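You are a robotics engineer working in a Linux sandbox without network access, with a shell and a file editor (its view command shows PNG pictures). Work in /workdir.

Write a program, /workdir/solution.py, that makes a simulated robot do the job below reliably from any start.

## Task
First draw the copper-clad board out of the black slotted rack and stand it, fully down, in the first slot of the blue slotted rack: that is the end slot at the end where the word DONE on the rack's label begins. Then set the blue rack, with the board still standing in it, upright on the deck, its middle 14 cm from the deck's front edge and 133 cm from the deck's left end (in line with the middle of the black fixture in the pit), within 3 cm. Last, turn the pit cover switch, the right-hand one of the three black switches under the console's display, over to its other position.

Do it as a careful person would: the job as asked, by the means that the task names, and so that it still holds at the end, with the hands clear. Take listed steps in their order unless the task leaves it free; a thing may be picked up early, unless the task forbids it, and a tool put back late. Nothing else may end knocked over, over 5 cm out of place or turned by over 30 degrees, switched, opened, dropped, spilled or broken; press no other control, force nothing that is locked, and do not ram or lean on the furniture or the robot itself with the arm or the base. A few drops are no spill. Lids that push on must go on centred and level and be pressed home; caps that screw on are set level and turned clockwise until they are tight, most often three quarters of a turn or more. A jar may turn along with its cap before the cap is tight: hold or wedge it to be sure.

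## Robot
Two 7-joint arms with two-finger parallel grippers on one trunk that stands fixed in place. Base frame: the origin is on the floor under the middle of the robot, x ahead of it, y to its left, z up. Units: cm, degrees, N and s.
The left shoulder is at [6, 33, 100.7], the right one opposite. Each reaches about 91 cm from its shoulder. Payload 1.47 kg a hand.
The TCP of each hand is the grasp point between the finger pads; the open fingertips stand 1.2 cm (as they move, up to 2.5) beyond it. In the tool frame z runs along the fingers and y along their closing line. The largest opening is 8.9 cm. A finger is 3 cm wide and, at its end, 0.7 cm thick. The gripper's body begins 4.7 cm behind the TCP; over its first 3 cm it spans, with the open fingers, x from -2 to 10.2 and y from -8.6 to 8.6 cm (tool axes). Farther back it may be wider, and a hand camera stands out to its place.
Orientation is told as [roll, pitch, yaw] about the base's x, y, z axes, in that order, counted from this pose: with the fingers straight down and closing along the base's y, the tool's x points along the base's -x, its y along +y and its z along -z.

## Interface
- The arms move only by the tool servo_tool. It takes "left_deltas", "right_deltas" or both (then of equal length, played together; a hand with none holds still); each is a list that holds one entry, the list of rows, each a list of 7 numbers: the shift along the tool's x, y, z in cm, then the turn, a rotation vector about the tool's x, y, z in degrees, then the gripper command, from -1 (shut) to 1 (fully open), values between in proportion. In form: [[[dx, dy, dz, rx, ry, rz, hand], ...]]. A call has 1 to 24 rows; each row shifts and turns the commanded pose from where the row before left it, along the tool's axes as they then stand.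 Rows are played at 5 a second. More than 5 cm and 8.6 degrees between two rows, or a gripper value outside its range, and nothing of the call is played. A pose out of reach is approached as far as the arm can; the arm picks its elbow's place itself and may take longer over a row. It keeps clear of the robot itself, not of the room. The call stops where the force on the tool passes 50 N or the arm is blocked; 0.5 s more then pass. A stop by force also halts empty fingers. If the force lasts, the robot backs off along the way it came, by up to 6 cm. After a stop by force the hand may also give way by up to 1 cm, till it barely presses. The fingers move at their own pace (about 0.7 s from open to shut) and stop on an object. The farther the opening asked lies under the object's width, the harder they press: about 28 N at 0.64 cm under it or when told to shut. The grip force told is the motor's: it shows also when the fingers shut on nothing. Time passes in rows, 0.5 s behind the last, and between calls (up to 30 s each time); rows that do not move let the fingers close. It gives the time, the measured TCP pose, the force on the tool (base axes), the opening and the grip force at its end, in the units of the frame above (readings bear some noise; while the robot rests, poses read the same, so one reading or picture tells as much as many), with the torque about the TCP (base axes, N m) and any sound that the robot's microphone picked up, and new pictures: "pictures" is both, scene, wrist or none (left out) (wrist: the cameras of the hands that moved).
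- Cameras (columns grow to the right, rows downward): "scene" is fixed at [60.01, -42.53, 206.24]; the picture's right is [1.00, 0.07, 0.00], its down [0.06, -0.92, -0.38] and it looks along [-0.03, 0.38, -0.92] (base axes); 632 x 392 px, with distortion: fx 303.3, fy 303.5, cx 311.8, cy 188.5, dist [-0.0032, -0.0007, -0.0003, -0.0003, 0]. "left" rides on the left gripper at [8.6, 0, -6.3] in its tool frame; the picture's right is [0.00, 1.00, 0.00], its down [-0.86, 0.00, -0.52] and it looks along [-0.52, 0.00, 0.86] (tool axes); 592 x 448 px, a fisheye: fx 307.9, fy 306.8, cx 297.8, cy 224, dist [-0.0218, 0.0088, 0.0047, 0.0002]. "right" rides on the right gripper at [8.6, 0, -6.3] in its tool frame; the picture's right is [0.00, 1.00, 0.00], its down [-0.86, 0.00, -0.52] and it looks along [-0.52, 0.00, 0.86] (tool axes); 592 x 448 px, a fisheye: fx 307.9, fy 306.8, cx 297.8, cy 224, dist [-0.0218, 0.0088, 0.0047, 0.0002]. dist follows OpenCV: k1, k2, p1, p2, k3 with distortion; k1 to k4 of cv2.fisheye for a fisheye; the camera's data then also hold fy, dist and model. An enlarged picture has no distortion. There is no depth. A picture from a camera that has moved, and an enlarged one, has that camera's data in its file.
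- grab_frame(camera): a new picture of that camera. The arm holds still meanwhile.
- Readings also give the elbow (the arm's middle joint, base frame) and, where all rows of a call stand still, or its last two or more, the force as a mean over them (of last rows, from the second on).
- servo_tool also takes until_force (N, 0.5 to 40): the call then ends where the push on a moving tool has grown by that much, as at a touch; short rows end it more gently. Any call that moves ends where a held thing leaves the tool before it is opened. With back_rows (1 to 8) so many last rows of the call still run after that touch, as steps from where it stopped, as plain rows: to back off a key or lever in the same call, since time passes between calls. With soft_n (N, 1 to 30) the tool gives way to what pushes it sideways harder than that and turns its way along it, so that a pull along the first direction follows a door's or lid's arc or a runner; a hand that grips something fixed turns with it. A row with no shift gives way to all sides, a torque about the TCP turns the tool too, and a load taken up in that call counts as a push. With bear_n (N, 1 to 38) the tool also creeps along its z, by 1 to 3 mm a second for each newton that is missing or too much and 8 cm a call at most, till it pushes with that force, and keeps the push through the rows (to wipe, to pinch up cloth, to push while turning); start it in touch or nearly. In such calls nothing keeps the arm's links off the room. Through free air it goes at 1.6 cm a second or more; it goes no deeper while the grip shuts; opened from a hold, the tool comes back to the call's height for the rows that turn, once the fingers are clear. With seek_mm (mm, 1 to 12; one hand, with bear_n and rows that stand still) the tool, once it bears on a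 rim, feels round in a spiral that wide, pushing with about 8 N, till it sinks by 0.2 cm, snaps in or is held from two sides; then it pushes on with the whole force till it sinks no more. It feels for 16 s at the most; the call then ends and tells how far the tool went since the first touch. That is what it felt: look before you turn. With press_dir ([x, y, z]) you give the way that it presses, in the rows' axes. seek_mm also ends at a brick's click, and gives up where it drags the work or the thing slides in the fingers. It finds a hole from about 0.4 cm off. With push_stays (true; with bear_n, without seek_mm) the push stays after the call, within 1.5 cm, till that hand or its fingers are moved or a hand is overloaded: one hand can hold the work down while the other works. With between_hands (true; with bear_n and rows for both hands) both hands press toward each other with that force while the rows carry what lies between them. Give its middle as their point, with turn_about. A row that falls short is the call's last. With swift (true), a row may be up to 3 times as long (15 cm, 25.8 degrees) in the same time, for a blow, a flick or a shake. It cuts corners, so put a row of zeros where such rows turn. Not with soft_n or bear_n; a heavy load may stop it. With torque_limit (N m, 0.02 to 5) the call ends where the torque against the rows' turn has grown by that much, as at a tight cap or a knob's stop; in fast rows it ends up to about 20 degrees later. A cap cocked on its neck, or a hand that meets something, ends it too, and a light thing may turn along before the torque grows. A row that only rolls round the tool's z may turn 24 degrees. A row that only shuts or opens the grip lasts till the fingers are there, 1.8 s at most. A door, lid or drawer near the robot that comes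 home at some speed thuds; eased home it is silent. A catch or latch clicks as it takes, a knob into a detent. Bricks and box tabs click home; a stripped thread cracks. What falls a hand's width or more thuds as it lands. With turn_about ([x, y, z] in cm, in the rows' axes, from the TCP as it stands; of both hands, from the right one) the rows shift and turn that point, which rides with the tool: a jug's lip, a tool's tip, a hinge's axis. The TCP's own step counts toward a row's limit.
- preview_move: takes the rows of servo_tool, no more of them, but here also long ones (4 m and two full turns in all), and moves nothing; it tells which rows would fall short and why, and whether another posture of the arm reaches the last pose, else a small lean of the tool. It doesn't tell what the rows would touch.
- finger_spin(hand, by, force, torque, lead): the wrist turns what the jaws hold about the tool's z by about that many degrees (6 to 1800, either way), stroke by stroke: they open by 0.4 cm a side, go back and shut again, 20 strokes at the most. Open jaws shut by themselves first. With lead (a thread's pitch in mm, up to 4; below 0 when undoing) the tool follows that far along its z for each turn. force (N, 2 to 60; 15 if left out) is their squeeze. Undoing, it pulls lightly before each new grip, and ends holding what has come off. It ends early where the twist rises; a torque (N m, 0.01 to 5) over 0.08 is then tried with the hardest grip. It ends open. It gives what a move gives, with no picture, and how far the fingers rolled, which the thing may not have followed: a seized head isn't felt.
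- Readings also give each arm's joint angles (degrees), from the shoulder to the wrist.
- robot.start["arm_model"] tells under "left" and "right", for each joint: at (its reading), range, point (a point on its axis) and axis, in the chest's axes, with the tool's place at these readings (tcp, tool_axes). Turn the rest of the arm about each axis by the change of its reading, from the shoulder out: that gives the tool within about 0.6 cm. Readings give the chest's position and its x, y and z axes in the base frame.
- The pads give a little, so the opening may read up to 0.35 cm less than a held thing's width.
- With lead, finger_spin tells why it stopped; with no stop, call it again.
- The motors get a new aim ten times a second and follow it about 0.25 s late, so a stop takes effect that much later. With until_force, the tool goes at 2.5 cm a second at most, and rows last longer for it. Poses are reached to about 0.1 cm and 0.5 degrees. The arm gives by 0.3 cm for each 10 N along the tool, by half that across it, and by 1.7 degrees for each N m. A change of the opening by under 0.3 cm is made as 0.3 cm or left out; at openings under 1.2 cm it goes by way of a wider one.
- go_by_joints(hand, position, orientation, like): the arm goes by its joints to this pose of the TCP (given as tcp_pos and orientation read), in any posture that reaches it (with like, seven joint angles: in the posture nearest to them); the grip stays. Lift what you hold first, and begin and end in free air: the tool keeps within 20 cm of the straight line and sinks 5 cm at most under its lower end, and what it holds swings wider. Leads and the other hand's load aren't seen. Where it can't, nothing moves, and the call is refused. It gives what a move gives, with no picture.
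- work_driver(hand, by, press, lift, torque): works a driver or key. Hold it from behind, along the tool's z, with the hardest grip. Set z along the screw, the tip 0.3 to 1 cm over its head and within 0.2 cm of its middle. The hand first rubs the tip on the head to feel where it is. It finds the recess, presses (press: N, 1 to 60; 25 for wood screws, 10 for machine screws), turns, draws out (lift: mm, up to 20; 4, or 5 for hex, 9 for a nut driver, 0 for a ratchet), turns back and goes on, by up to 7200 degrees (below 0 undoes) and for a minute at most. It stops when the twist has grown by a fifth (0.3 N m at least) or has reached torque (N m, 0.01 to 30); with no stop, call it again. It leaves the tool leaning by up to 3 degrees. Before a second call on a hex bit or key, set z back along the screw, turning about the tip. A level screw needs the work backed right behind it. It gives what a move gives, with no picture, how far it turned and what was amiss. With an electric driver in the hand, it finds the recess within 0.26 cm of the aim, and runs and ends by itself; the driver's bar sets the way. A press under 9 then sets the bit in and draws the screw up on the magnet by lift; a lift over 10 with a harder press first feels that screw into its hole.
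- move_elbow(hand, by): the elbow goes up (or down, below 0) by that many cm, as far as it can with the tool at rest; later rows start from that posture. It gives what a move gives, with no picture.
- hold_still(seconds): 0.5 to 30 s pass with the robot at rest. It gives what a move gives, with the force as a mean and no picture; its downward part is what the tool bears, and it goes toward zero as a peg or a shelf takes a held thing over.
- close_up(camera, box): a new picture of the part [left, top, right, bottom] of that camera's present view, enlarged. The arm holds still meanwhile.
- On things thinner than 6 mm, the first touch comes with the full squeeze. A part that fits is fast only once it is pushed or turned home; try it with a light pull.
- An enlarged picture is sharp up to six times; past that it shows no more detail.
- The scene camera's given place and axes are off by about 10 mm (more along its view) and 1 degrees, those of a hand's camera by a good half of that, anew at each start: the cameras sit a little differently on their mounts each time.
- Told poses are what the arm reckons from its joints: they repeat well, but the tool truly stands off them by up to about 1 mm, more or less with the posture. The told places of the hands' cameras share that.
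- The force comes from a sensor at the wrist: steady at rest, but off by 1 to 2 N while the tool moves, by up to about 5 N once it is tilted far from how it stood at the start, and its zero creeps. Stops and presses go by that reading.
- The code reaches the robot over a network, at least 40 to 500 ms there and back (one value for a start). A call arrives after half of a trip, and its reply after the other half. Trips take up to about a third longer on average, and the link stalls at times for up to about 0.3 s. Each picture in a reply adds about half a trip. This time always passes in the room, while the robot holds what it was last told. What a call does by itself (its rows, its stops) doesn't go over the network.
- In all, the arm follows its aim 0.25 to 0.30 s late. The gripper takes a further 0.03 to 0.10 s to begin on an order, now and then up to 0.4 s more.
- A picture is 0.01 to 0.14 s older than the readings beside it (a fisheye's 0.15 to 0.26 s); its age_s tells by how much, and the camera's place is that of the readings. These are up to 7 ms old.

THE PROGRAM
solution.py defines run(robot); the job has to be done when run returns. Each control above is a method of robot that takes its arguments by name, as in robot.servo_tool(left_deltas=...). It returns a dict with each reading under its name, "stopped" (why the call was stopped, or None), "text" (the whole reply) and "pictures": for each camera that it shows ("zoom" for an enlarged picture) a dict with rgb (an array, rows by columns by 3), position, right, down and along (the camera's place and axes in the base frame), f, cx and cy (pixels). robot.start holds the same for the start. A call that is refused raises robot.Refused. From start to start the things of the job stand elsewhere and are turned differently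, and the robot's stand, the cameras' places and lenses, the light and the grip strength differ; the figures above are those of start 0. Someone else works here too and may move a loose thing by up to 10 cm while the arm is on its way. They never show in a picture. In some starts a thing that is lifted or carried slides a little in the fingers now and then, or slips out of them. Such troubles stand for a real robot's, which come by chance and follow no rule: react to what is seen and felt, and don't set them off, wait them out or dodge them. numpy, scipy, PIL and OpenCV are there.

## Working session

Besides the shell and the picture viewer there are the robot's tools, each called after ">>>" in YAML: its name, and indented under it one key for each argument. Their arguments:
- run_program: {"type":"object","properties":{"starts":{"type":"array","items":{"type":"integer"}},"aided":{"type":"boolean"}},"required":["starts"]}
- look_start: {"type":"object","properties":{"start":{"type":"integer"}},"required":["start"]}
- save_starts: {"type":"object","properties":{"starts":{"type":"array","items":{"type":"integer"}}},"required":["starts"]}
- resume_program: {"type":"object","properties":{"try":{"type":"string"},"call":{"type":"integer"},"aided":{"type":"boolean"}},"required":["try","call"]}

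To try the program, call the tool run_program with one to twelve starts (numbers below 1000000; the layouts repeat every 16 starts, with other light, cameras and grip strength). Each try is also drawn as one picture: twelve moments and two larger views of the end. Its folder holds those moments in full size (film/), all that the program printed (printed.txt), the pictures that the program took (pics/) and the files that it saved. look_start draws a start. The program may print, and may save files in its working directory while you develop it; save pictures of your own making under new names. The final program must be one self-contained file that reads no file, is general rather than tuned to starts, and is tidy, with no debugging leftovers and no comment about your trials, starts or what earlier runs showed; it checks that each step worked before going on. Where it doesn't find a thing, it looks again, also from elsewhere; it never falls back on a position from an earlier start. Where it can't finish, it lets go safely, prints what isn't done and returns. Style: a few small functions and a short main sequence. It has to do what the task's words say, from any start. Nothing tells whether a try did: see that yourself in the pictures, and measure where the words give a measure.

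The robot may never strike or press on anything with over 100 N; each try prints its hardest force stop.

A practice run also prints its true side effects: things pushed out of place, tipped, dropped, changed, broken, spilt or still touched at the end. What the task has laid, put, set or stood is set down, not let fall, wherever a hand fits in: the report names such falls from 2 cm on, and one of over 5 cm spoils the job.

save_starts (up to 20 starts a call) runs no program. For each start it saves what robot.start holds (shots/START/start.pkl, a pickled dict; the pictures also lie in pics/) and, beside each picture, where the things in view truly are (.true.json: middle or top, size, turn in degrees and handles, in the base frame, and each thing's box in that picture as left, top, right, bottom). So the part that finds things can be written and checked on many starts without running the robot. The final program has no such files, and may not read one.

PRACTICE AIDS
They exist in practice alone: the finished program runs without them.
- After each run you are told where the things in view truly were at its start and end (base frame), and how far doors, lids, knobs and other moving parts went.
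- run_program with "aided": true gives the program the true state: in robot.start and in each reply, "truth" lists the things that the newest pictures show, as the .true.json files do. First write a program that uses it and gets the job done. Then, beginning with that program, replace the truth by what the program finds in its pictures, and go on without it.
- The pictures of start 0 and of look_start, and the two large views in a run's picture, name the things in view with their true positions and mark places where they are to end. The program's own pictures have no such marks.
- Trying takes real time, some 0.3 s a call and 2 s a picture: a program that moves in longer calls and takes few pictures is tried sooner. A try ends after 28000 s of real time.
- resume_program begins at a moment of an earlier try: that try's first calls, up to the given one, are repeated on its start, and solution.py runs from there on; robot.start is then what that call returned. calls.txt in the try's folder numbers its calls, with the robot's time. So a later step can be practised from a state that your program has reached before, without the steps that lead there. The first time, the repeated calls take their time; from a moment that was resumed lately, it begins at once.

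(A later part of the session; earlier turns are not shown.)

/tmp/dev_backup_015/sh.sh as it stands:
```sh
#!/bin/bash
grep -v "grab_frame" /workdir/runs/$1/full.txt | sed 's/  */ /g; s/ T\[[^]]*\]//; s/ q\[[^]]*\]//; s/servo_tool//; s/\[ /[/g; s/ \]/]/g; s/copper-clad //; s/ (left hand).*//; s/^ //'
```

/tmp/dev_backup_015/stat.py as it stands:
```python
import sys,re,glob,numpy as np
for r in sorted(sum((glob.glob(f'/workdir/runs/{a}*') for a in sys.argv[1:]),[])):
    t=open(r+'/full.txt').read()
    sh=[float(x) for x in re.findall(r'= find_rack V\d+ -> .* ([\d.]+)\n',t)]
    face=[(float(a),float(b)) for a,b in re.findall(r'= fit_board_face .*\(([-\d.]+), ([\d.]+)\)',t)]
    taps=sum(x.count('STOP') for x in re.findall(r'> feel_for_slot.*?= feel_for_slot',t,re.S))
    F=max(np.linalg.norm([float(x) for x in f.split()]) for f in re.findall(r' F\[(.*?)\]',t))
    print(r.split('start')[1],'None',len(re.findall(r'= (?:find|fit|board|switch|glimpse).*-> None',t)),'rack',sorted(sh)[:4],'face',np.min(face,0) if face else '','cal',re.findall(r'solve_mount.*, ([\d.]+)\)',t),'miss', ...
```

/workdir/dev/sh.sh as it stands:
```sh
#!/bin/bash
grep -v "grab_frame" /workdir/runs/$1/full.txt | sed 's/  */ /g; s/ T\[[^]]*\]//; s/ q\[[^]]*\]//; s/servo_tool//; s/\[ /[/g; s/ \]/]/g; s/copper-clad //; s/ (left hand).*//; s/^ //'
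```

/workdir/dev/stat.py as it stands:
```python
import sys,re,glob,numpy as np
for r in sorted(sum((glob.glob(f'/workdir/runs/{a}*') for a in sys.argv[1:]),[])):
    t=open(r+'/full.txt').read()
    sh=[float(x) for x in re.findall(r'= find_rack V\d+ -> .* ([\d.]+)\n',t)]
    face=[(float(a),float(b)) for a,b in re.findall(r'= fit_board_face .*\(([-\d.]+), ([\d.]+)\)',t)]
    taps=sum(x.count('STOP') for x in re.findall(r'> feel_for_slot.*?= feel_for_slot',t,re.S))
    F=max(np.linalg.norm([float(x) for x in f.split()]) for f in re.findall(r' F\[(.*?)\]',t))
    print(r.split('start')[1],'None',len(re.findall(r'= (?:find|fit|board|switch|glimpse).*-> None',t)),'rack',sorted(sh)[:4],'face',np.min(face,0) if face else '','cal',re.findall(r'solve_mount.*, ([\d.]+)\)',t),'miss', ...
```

>>> run_program:
  starts: [7010,7011,7013]
  aided: true

```text
start 7010: the program ran to its end; ended at 205 s after 113 calls; force stops 0; side effects: none; picture: runs/018_start7010/film.png
truly, at the start (base frame, cm): copper-clad board middle [60.0, 23.6, 93.7], turned -90.0 degrees; first slot of the done rack top [57.6, -2.7, 86.7], turned -90.0 degrees; done rack middle [57.6, -10.2, 89.0], turned -90.0 degrees; front deck top [50.0, -30.0, 86.0], turned -90.0 degrees; first cover switch middle [85.7, 5.0, 105.0], turned to 0.0 degrees (shut 0.0, open 60.0); first supply cupboard latch middle [39.3, -5.0, 79.1], turned to 0.0 degrees (shut 0.0, open 90.0)
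truly, at the end (base frame, cm): copper-clad board middle [50.4, -25.1, 93.7], turned -90.0 degrees; first slot of the done rack top [50.3, -25.3, 86.7], turned -90.0 degrees; done rack middle [50.3, -32.8, 89.0], turned -90.0 degrees; front deck top [50.0, -30.0, 86.0], turned -90.0 degrees; first cover switch middle [85.7, 5.0, 105.0], turned to 60.0 degrees (shut 0.0, open 60.0); first stop button middle [85.0, 4.5, 95.2], slid to 0.0 (shut 0.0, open 0.5); first vacuum switch middle [85.7, 15.0, 105.0], turned to 0.0 degrees (shut 0.0, open 60.0); first reset button middle [86.2, 11.0, 95.2], slid to -0.0 (shut 0.0, open 0.4); first start button middle [86.2, 17.0, 95.2], slid to -0.0 (shut 0.0, open 0.4); waiting rack middle [60.0, 16.0, 89.0], turned -90.0 degrees; first pattern switch middle [85.7, 25.0, 105.0], turned to 0.0 degrees (shut 0.0, open 60.0); first mains switch middle [85.7, 25.0, 95.2], turned to 90.0 degrees (shut 0.0, open 90.0); first pit shutter middle [77.0, -29.6, 85.7], slid to 19.98 (shut 20.0, open 0.0); first hood door middle [90.0, -32.6, 105.5], turned to 0.0 degrees (shut 0.0, open 110.0); first chuck fixture middle [77.2, -33.3, 77.8], slid to 0.0 (shut 0.0, open 32.3)
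truly, parts that move: first cover switch turns from 0 (shut) to 60 (open) degrees: 0 at the start, 0 to 60 on the way, 60 at the end; first supply cupboard latch turns from 0 (shut) to 90 (open) degrees: 0 at the start, 0 to 0 on the way, 0 at the end; first filter cupboard latch turns from 0 (shut) to 90 (open) degrees: 0 at the start, 0 to 0 on the way, 0 at the end; first stop button slides from 0 (shut) to 5 (open) mm: 0 at the start, 0 to 0 on the way, 0 at the end; first vacuum switch turns from 0 (shut) to 60 (open) degrees: 0 at the start, 0 to 0 on the way, 0 at the end; first reset button slides from 0 (shut) to 4 (open) mm: -0 at the start, -0 to -0 on the way, -0 at the end; first start button slides from 0 (shut) to 4 (open) mm: -0 at the start, -0 to -0 on the way, -0 at the end; first pattern switch turns from 0 (shut) to 60 (open) degrees: 0 at the start, 0 to 0 on the way, 0 at the end
The job is done.
{'n': 113, 'solve_mount': 2, 'take_board': 1, 'line_up': 1, 'draw_up': 1, 'carry_rack': 1, 'read_switch': 2} 36

start 7011: the program ran to its end; ended at 198 s after 106 calls; force stops 0; side effects: none; picture: runs/018_start7011/film.png
truly, at the start (base frame, cm): copper-clad board middle [60.0, 23.6, 93.7], turned -90.0 degrees; first slot of the done rack top [58.4, 1.2, 86.7], turned -90.0 degrees; done rack middle [58.4, -6.3, 89.0], turned -90.0 degrees; front deck top [50.0, -30.0, 86.0], turned -90.0 degrees; first cover switch middle [85.7, 5.0, 105.0], turned to 0.0 degrees (shut 0.0, open 60.0); waiting rack middle [60.0, 16.0, 89.0], turned -90.0 degrees
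truly, at the end (base frame, cm): copper-clad board middle [50.5, -25.7, 93.7], turned -89.0 degrees; first slot of the done rack top [50.4, -25.8, 86.7], turned -89.0 degrees; done rack middle [50.5, -33.3, 89.0], turned -89.0 degrees; front deck top [50.0, -30.0, 86.0], turned -90.0 degrees; first cover switch middle [85.7, 5.0, 105.0], turned to 60.0 degrees (shut 0.0, open 60.0); first stop button middle [85.0, 4.5, 95.2], slid to 0.0 (shut 0.0, open 0.5); first vacuum switch middle [85.7, 15.0, 105.0], turned to 0.0 degrees (shut 0.0, open 60.0); first reset button middle [86.2, 11.0, 95.2], slid to -0.0 (shut 0.0, open 0.4); first start button middle [86.2, 17.0, 95.2], slid to -0.0 (shut 0.0, open 0.4); waiting rack middle [60.0, 16.0, 89.0], turned -90.0 degrees; first pattern switch middle [85.7, 25.0, 105.0], turned to 0.0 degrees (shut 0.0, open 60.0); first mains switch middle [85.7, 25.0, 95.2], turned to 90.0 degrees (shut 0.0, open 90.0); first pit shutter middle [77.0, -29.6, 85.7], slid to 19.98 (shut 20.0, open 0.0); first hood door middle [90.0, -32.6, 105.5], turned to 0.0 degrees (shut 0.0, open 110.0); first chuck fixture middle [77.2, -33.3, 77.8], slid to 0.0 (shut 0.0, open 32.3)
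truly, parts that move: first cover switch turns from 0 (shut) to 60 (open) degrees: 0 at the start, 0 to 60 on the way, 60 at the end; first filter cupboard latch turns from 0 (shut) to 90 (open) degrees: 0 at the start, 0 to 0 on the way, 0 at the end; first vacuum switch turns from 0 (shut) to 60 (open) degrees: 0 at the start, 0 to 0 on the way, 0 at the end; first stop button slides from 0 (shut) to 5 (open) mm: 0 at the start, 0 to 0 on the way, 0 at the end; first supply cupboard latch turns from 0 (shut) to 90 (open) degrees: 0 at the start, 0 to 0 on the way, 0 at the end; first reset button slides from 0 (shut) to 4 (open) mm: -0 at the start, -0 to -0 on the way, -0 at the end; first pattern switch turns from 0 (shut) to 60 (open) degrees: 0 at the start, 0 to 0 on the way, 0 at the end; first start button slides from 0 (shut) to 4 (open) mm: -0 at the start, -0 to -0 on the way, -0 at the end
The job is done.
{'n': 106, 'solve_mount': 2, 'take_board': 1, 'line_up': 1, 'draw_up': 1, 'carry_rack': 1, 'read_switch': 2} 36

start 7013: the program ran to its end; ended at 268 s after 145 calls; force stops 0; side effects: none; picture: runs/018_start7013/film.png
truly, at the start (base frame, cm): copper-clad board middle [55.0, 23.6, 93.7], turned -90.0 degrees; first slot of the done rack top [53.4, 1.1, 86.7], turned -90.0 degrees; done rack middle [53.4, -6.4, 89.0], turned -90.0 degrees; front deck top [45.0, -30.0, 86.0], turned -90.0 degrees; first cover switch middle [80.7, 5.0, 105.0], turned to 0.0 degrees (shut 0.0, open 60.0); first supply cupboard latch middle [34.3, -5.0, 79.1], turned to 0.0 degrees (shut 0.0, open 90.0)
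truly, at the end (base frame, cm): copper-clad board middle [45.8, -26.1, 93.7], turned 90.0 degrees; first slot of the done rack top [45.5, -25.9, 86.7], turned -90.0 degrees; done rack middle [45.5, -33.4, 89.0], turned -90.0 degrees; front deck top [45.0, -30.0, 86.0], turned -90.0 degrees; first cover switch middle [80.7, 5.0, 105.0], turned to 60.0 degrees (shut 0.0, open 60.0); first stop button middle [80.0, 4.5, 95.2], slid to 0.0 (shut 0.0, open 0.5); first vacuum switch middle [80.7, 15.0, 105.0], turned to 0.0 degrees (shut 0.0, open 60.0); first reset button middle [81.2, 11.0, 95.2], slid to -0.0 (shut 0.0, open 0.4); first start button middle [81.2, 17.0, 95.2], slid to -0.0 (shut 0.0, open 0.4); waiting rack middle [55.0, 16.0, 89.0], turned -90.0 degrees; first pattern switch middle [80.7, 25.0, 105.0], turned to 0.0 degrees (shut 0.0, open 60.0); first mains switch middle [80.7, 25.0, 95.2], turned to 90.0 degrees (shut 0.0, open 90.0); first pit shutter middle [72.0, -29.6, 85.7], slid to 19.98 (shut 20.0, open 0.0); first hood door middle [85.0, -32.6, 105.5], turned to 0.0 degrees (shut 0.0, open 110.0); first chuck fixture middle [72.2, -33.3, 77.8], slid to 0.0 (shut 0.0, open 32.3)
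truly, parts that move: first cover switch turns from 0 (shut) to 60 (open) degrees: 0 at the start, 0 to 60 on the way, 60 at the end; first supply cupboard latch turns from 0 (shut) to 90 (open) degrees: 0 at the start, 0 to 0 on the way, 0 at the end; first filter cupboard latch turns from 0 (shut) to 90 (open) degrees: 0 at the start, 0 to 0 on the way, 0 at the end; first vacuum switch turns from 0 (shut) to 60 (open) degrees: 0 at the start, 0 to 0 on the way, 0 at the end; first pattern switch turns from 0 (shut) to 60 (open) degrees: 0 at the start, 0 to 0 on the way, 0 at the end; first stop button slides from 0 (shut) to 5 (open) mm: 0 at the start, 0 to 0 on the way, 0 at the end; first reset button slides from 0 (shut) to 4 (open) mm: -0 at the start, -0 to -0 on the way, -0 at the end; first start button slides from 0 (shut) to 4 (open) mm: -0 at the start, -0 to -0 on the way, -0 at the end
The job is done.
{'n': 145, 'solve_mount': 2, 'take_board': 1, 'line_up': 1, 'draw_up': 1, 'carry_rack': 2, 'read_switch': 2} 38
```

```bash
cd /workdir && cp dev/clean_017.py solution.py; python3 dev/stat.py 018; dev/sh.sh 018_start7010 | sed -n '/> move_board/,/= insert_board/p' | cut -c1-150
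```

```text
7010 None 0 rack [0.753, 0.807, 0.904, 0.92] face [0.175 0.719] cal ['0.210', '0.253'] miss 0 stops 0 F7 reach 0
7011 None 0 rack [0.754, 0.846, 0.898, 0.924] face [0.186 0.797] cal ['0.189', '0.338'] miss 0 stops 1 F7 reach 0
7013 None 0 rack [0.762, 0.888, 0.938, 0.938] face [0.195 0.578] cal ['0.246', '0.231'] miss 4 stops 8 F6 reach 0
> move_board
#34  right t=58.0 [57.45 -22.33 112.8] [0.2 -35.1 89.9] F[0.4 0.4 0.2] w8.87 
> search_black_rack
#35  left t=60.2 [56.55 16.94 109.91] [0.4 25.2 -179.8] F[-0.6 -0.2 -0.3] w8.87 
= find_rack V15 -> P[59.96 15.95 85.98 0. 0. 0.33] 0.753
= search_black_rack -> P[59.96 15.95 85.98 0. 0. 0.33] 
> hover_over_board
#37  left t=63.4 [59.9 23.54 105.7] [0.3 25.1 -179.6] F[-0.4 -0.2 0.] w2.75 
= find_rack V16 -> P[60. 15.85 85.96 0. 0. 0.37] 0.807
= board_slot V16 -> 7.500 (0.960, 7.700, 0.376)
= hover_over_board -> (P[60. 15.85 85.96 0. 0. 0.37], 7.500) 
> take_board
#39  left t=66.4 [59.98 23.43 105.72] [0.3 25.1 -179.6] F[-0.6 -0.3 -0.2] w2.75 
#40  left t=70.6 [59.93 23.45 97.88] [0.3 25.1 -179.6] F[-0.5 -0.4 -0.1] w2.75 4
#41  left t=72.0 [59.98 23.39 97.88] [0.1 25.1 -179.9] F[-0.3 1.2 -0.1] w0.13 
TRUE board [60. 23.4 93.7 4.5 0.]
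= take_board -> None 
> insert_board
> draw_up
#42  left t=75.7 [59.95 23.37 105.18] [0.2 25.1 -179.3] F[-0.3 -0.2 -1.5] w0.13 
TRUE board [60. 23.4 101. 4.5 0.]
> sight_board
#43  right t=76.9 [57.46 -22.33 112.81] [0.2 -35.1 89.9] F[0.4 0.4 0.3] w8.87 
TRUE board [60. 23.4 101.1 4.5 0.]
= fit_board_face V17 -> P[60.06 23.36 101.15 -0.18 -0.04 0.62] (0.241, 0.953)
= sight_board -> P[60.06 23.36 101.15 -0.18 -0.04 0.62] 
= draw_up -> None 
> line_up
#45  left t=82.9 [58.88 11.59 105.23] [0.2 25.1 -179.8] F[-0.1 -0.1 -1.6] w0.13 2.5
TRUE board [58.9 11.6 101.1 4.5 0.]
#46  left t=88.3 [57.81 -0.1 105.32] [0.2 25.1 -179.8] F[-0.1 -0.2 -1.3] w0.13 2.5
TRUE board [57.8 -0.1 101.1 4.5 0.]
#47  left t=90.4 [57.61 -2.59 105.34] [0.2 25.1 -179.8] F[-0.1 0.1 -1.4] w0.13 2.5
TRUE board [57.6 -2.6 101.2 4.5 0.]
= fit_board_edge V18 -> P[57.72 -2.79 101.31 -0.18 -0.04 0.57] (1.000, [-0.19 0.45])
= find_rack V18 -> P[57.62 -10.32 86. 0. 0. 0.36] 0.967
> sight_board
#49  right t=93.6 [57.46 -22.33 112.81] [0.2 -35.1 89.9] F[0.5 0.5 0.2] w8.87 
TRUE board [57.6 -2.6 101.1 4.5 0.]
= fit_board_face V19 -> P[57.62 -2.79 101.18 -0.18 -0.01 0.57] (0.258, 0.969)
= sight_board -> P[57.62 -2.79 101.18 -0.18 -0.01 0.57] 
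= line_up -> P[57.62 -10.32 86. 0. 0. 0.36] 
> feel_for_slot
#51  left t=96.1 [57.72 -2.57 104.01] [0.2 25.1 -179.7] F[-0.3 -0.1 -1.1] w0.13 2.5
TRUE board [57.7 -2.6 99.8 4.5 0.]
#52  left t=97.3 [57.56 -2.63 103.66] [-0.1 25.5 179.6] F[-0.1 -0.2 -1.6] w0.13 
TRUE board [57.6 -2.6 99.5 4.5 0.]
#53  left t=98.6 [57.55 -2.6 103.64] [0.1 24.8 -179.8] F[0. -0.2 -1.3] w0.13 
TRUE board [57.5 -2.6 99.5 4.5 0.]
#54  left t=99.8 [57.57 -2.61 103.71] [-0.2 25.2 179.6] F[-0.1 -0.2 -1.5] w0.13 
TRUE board [57.6 -2.6 99.5 4.5 0.]
#55  left t=101.0 [57.59 -2.61 103.65] [0.1 24.8 -179.8] F[-0.2 -0.1 -1.3] w0.13 
#56  left t=104.5 [57.57 -2.72 102.18] [0.1 24.8 -179.8] F[-0.1 -0.2 -1.3] w0.13 2.5
TRUE board [57.6 -2.7 98. 4.5 0.]
= feel_for_slot -> True 
#57  left t=108.7 [57.63 -2.68 97.87] [0.2 25. -179.7] F[0.1 -0.1 2.5] w0.13 4
TRUE board [57.6 -2.7 93.7 4.5 0.]
= fit_board_edge V20 -> P[57.63 -2.89 93.71 -0.18 0.09 0.66] (1.000, [-0.01 -0.])
= find_rack V20 -> P[57.63 -10.36 85.97 0. 0. 0.39] 0.923
> sight_board
#59  right t=111.6 [57.45 -22.32 112.81] [0.2 -35.1 89.9] F[0.7 0.6 0.4] w8.87 
= fit_board_face V21 -> P[57.65 -2.89 93.66 -0.18 -0.05 0.67] (0.175, 0.812)
= sight_board -> P[57.65 -2.89 93.66 -0.18 -0.05 0.67] 
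= insert_board -> P[57.63 -10.36 85.97 0. 0. 0.39] 
```

```bash
cd /workdir && dev/sh.sh 018_start7013 | grep -E "solve_mount"; dev/sh.sh 018_start7013 | sed -n '/> take_board/,/= insert_board/p' | cut -c1-125
```

```text
= solve_mount -> (P[-0.16 -0.34 0.67 -0.1 -0.11 -0.7], P[53.4 -6.52 85.88 0. 0. 0.38], 0.246) 
= solve_mount -> (P[0.45 0.32 0.25 -0.15 -0.25 -0.32], P[53.42 -6.4 86.09 0. 0. -0.01], 0.231) 
> take_board
#39  left t=71.2 [55.02 23.48 105.55] [-0.1 25.1 -179.3] F[0.4 0. 0.1] w2.79 
#40  left t=75.5 [54.97 23.42 97.76] [-0.1 25.1 -179.3] F[0.3 -0.2 -0.2] w2.79 4
#41  left t=77.0 [54.97 23.42 97.78] [-0.2 25.1 -179.5] F[0.4 0.2 -0.1] w0.13 
TRUE board [55. 23.4 93.7 4.5 0.]
= take_board -> None 
> insert_board
> draw_up
#42  left t=80.7 [54.95 23.46 105.21] [-0.1 25.1 -179.3] F[0.2 0. -1.5] w0.13 
TRUE board [54.9 23.5 98.9 4.5 0.]
> sight_board
#43  right t=82.0 [53.43 -18.75 112.76] [-0.1 -34.9 90.1] F[-0.4 1.7 0.] w8.88 
= fit_board_face V17 -> P[54.99 23.47 99.04 0.09 0.06 0.74] (0.264, 0.938)
= sight_board -> P[54.99 23.47 99.04 0.09 0.06 0.74] 
#45  left t=84.7 [54.93 23.37 107.12] [-0.1 25.1 -179.3] F[0.2 0. -1.5] w0.13 
TRUE board [54.9 23.4 100.9 4.5 0.]
> sight_board
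#46  right t=86.0 [53.43 -18.76 112.76] [-0.1 -34.9 90.1] F[-0.4 1.6 0.] w8.88 
= fit_board_face V18 -> P[54.98 23.38 100.99 0.09 0.13 0.74] (0.259, 0.938)
= sight_board -> P[54.98 23.38 100.99 0.09 0.13 0.74] 
= draw_up -> None 
> line_up
#48  left t=92.0 [54.24 11.66 107.32] [0. 25.5 -179.8] F[0.2 0.4 -1.5] w0.13 2.5
TRUE board [54.3 11.7 101. 4.5 0.]
#49  left t=97.3 [53.47 1.36 107.34] [0. 25.5 -179.8] F[0.1 0.4 -1.3] w0.13 2.5
TRUE board [53.5 1.4 101.1 4.5 0.]
= fit_board_edge V19 -> P[53.57 1.26 101.21 -0. -0.27 0.58] (0.878, [-0.1 0.38])
= find_rack V19 -> P[53.49 -6.57 85.93 0. 0. 0.44] 0.938
> sight_board
#51  right t=100.8 [53.43 -18.76 112.76] [-0.1 -34.9 90.1] F[-0.6 1.8 0.] w8.88 
= fit_board_face V20 -> P[53.56 1.26 101. -0. -0.26 0.58] (0.284, 0.938)
= sight_board -> P[53.56 1.26 101. -0. -0.26 0.58] 
= line_up -> P[53.49 -6.57 85.93 0. 0. 0.44] 
> feel_for_slot
#53  left t=103.4 [53.52 1.36 106.1] [0. 25.5 -179.7] F[0.2 0.1 -1.2] w0.13 2.5
TRUE board [53.6 1.4 99.8 4.5 0.]
#54  left t=104.7 [53.41 0.94 105.78] [0.1 25.5 -179.7] F[0.3 0.2 -1.2] w0.13 
TRUE board [53.4 1. 99.5 4.5 0.]
#55  left t=106.0 [53.33 1.09 105.74] [-0.2 25. 179.7] F[0.2 0. -1.4] w0.13 
TRUE board [53.3 1.1 99.5 4.5 0.]
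#56  left t=107.3 [53.4 0.95 105.79] [0. 25.4 -179.7] F[0.4 0. -1.3] w0.13 
TRUE board [53.4 1. 99.5 4.5 0.]
#57  left t=108.6 [53.34 1.11 105.76] [0. 25.4 179.8] F[0.3 0.2 -1.3] w0.13 
TRUE board [53.4 1.1 99.5 4.5 0.]
#58  left t=109.9 [53.32 1.01 105.83] [0. 25.4 179.7] F[0.4 0.2 -1.6] w0.13 
TRUE board [53.4 1. 99.6 4.5 0.]
#59  left t=112.4 [53.32 0.98 105.11] [0. 25.7 179.7] F[0. 0.3 0.6] w0.13 2.5 STOP stopped in row 9
TRUE board [53.4 1. 98.8 4.5 0.]
#60  left t=114.1 [53.35 0.99 105.68] [-0.2 25.3 179.6] F[0.1 0. -1.4] w0.13 
TRUE board [53.4 1. 99.4 4.5 0.]
#61  left t=115.4 [53.41 1.09 105.75] [0.3 25.1 -179.6] F[0. 0.3 -1.5] w0.13 
TRUE board [53.4 1.1 99.5 4.5 0.]
#62  left t=116.7 [53.33 1.11 105.8] [-0.2 25.3 -179.9] F[0.4 0.4 -1.3] w0.13 
TRUE board [53.4 1.2 99.5 4.5 0.]
#63  left t=118.0 [53.33 1.11 105.8] [-0.2 25.3 -179.9] F[0.4 0.4 -1.4] w0.13 
#64  left t=119.3 [53.39 0.99 105.77] [-0.2 25.3 -179.9] F[0.3 0.2 -1.4] w0.13 
TRUE board [53.4 1. 99.5 4.5 0.]
#65  left t=120.6 [53.39 0.99 105.77] [-0.2 25.3 -179.9] F[0.2 0.3 -1.4] w0.13 
#66  left t=121.9 [53.35 1.15 105.79] [-0.2 25.3 -179.9] F[0.1 0. -1.2] w0.13 
TRUE board [53.4 1.2 99.5 4.5 0.]
#67  left t=124.3 [53.35 1.09 105.14] [-0.2 25.4 -179.9] F[0.1 0.3 0.3] w0.13 2.5 STOP stopped in row 8
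TRUE board [53.4 1.1 98.9 4.5 0.]
#68  left t=125.8 [53.33 1.11 105.75] [-0.2 25.3 -179.9] F[0.2 0. -1.4] w0.13 
TRUE board [53.4 1.1 99.5 4.5 0.]
#69  left t=127.1 [53.29 0.91 105.77] [-0.2 25.3 -179.9] F[0.1 0.1 -1.6] w0.13 
TRUE board [53.3 1. 99.5 4.5 0.]
#70  left t=129.2 [53.38 0.9 105.18] [-0.2 25.2 -179.9] F[0.6 0.2 0.5] w0.13 2.5 STOP stopped in row 7
TRUE board [53.4 0.9 98.9 4.5 0.]
#71  left t=130.7 [53.35 0.94 105.77] [-0.2 25.3 -179.9] F[0.5 -0.1 -1.5] w0.13 
TRUE board [53.4 1. 99.5 4.5 0.]
#72  left t=132.0 [53.35 0.94 105.77] [-0.2 25.3 -179.9] F[0.5 0. -1.5] w0.13 
#73  left t=133.3 [53.41 1.03 105.75] [-0.2 25.3 -179.9] F[0.2 0.2 -1.5] w0.13 
TRUE board [53.4 1.1 99.5 4.5 0.]
#74  left t=134.6 [53.26 0.97 105.8] [-0.2 25.3 -179.9] F[0.2 0.2 -1.4] w0.13 
TRUE board [53.3 1. 99.5 4.5 0.]
#75  left t=137.0 [53.35 0.92 105.16] [-0.2 25.1 -179.9] F[0.7 0. 0.7] w0.13 2.5 STOP stopped in row 8
TRUE board [53.4 1. 98.9 4.5 0.]
#76  left t=138.4 [53.36 0.93 105.75] [-0.2 25.2 -179.9] F[0.3 0.1 -1.5] w0.13 
TRUE board [53.4 1. 99.5 4.5 0.]
#77  left t=139.8 [53.36 1.16 105.82] [-0.2 25.3 -179.9] F[0.2 0.1 -1.5] w0.13 
TRUE board [53.4 1.2 99.5 4.5 0.]
#78  left t=141.1 [53.34 1.18 105.76] [-0.2 25.3 -179.9] F[0.2 0.2 -1.5] w0.13 
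#79  left t=142.4 [53.34 1.09 105.79] [-0.2 25.3 -179.9] F[0.2 0.5 -1.5] w0.13 
TRUE board [53.4 1.1 99.5 4.5 0.]
#80  left t=145.9 [53.41 1.08 104.31] [-0.2 25.2 -179.9] F[0.2 0.3 -1.3] w0.13 2.5
TRUE board [53.4 1.1 98. 4.5 0.]
= feel_for_slot -> True 
#81  left t=150.3 [53.43 1.06 99.98] [-0.2 25.2 -179.9] F[0.1 0.1 0.5] w0.13 4 STOP stopped in row 18
TRUE board [53.4 1.1 93.7 4.5 0.]
= fit_board_edge V21 -> P[53.49 0.98 93.64 0.18 0.04 0.57] (0.867, [0. 0.])
= find_rack V21 -> P[53.44 -6.56 85.94 0. 0. 0.47] 0.959
> sight_board
#83  right t=153.2 [53.43 -18.76 112.76] [-0.1 -34.9 90.1] F[-0.4 1.7 0.3] w8.88 
= fit_board_face V22 -> P[53.43 0.98 93.63 0.18 0.06 0.57] (0.207, 0.812)
= sight_board -> P[53.43 0.98 93.63 0.18 0.06 0.57] 
= insert_board -> P[53.44 -6.56 85.94 0. 0. 0.47] 
```

```bash
cd /workdir && cmp solution.py runs/017_start7010/solution.py && echo "same as tested clean build"
```

```text
same as tested clean build
```

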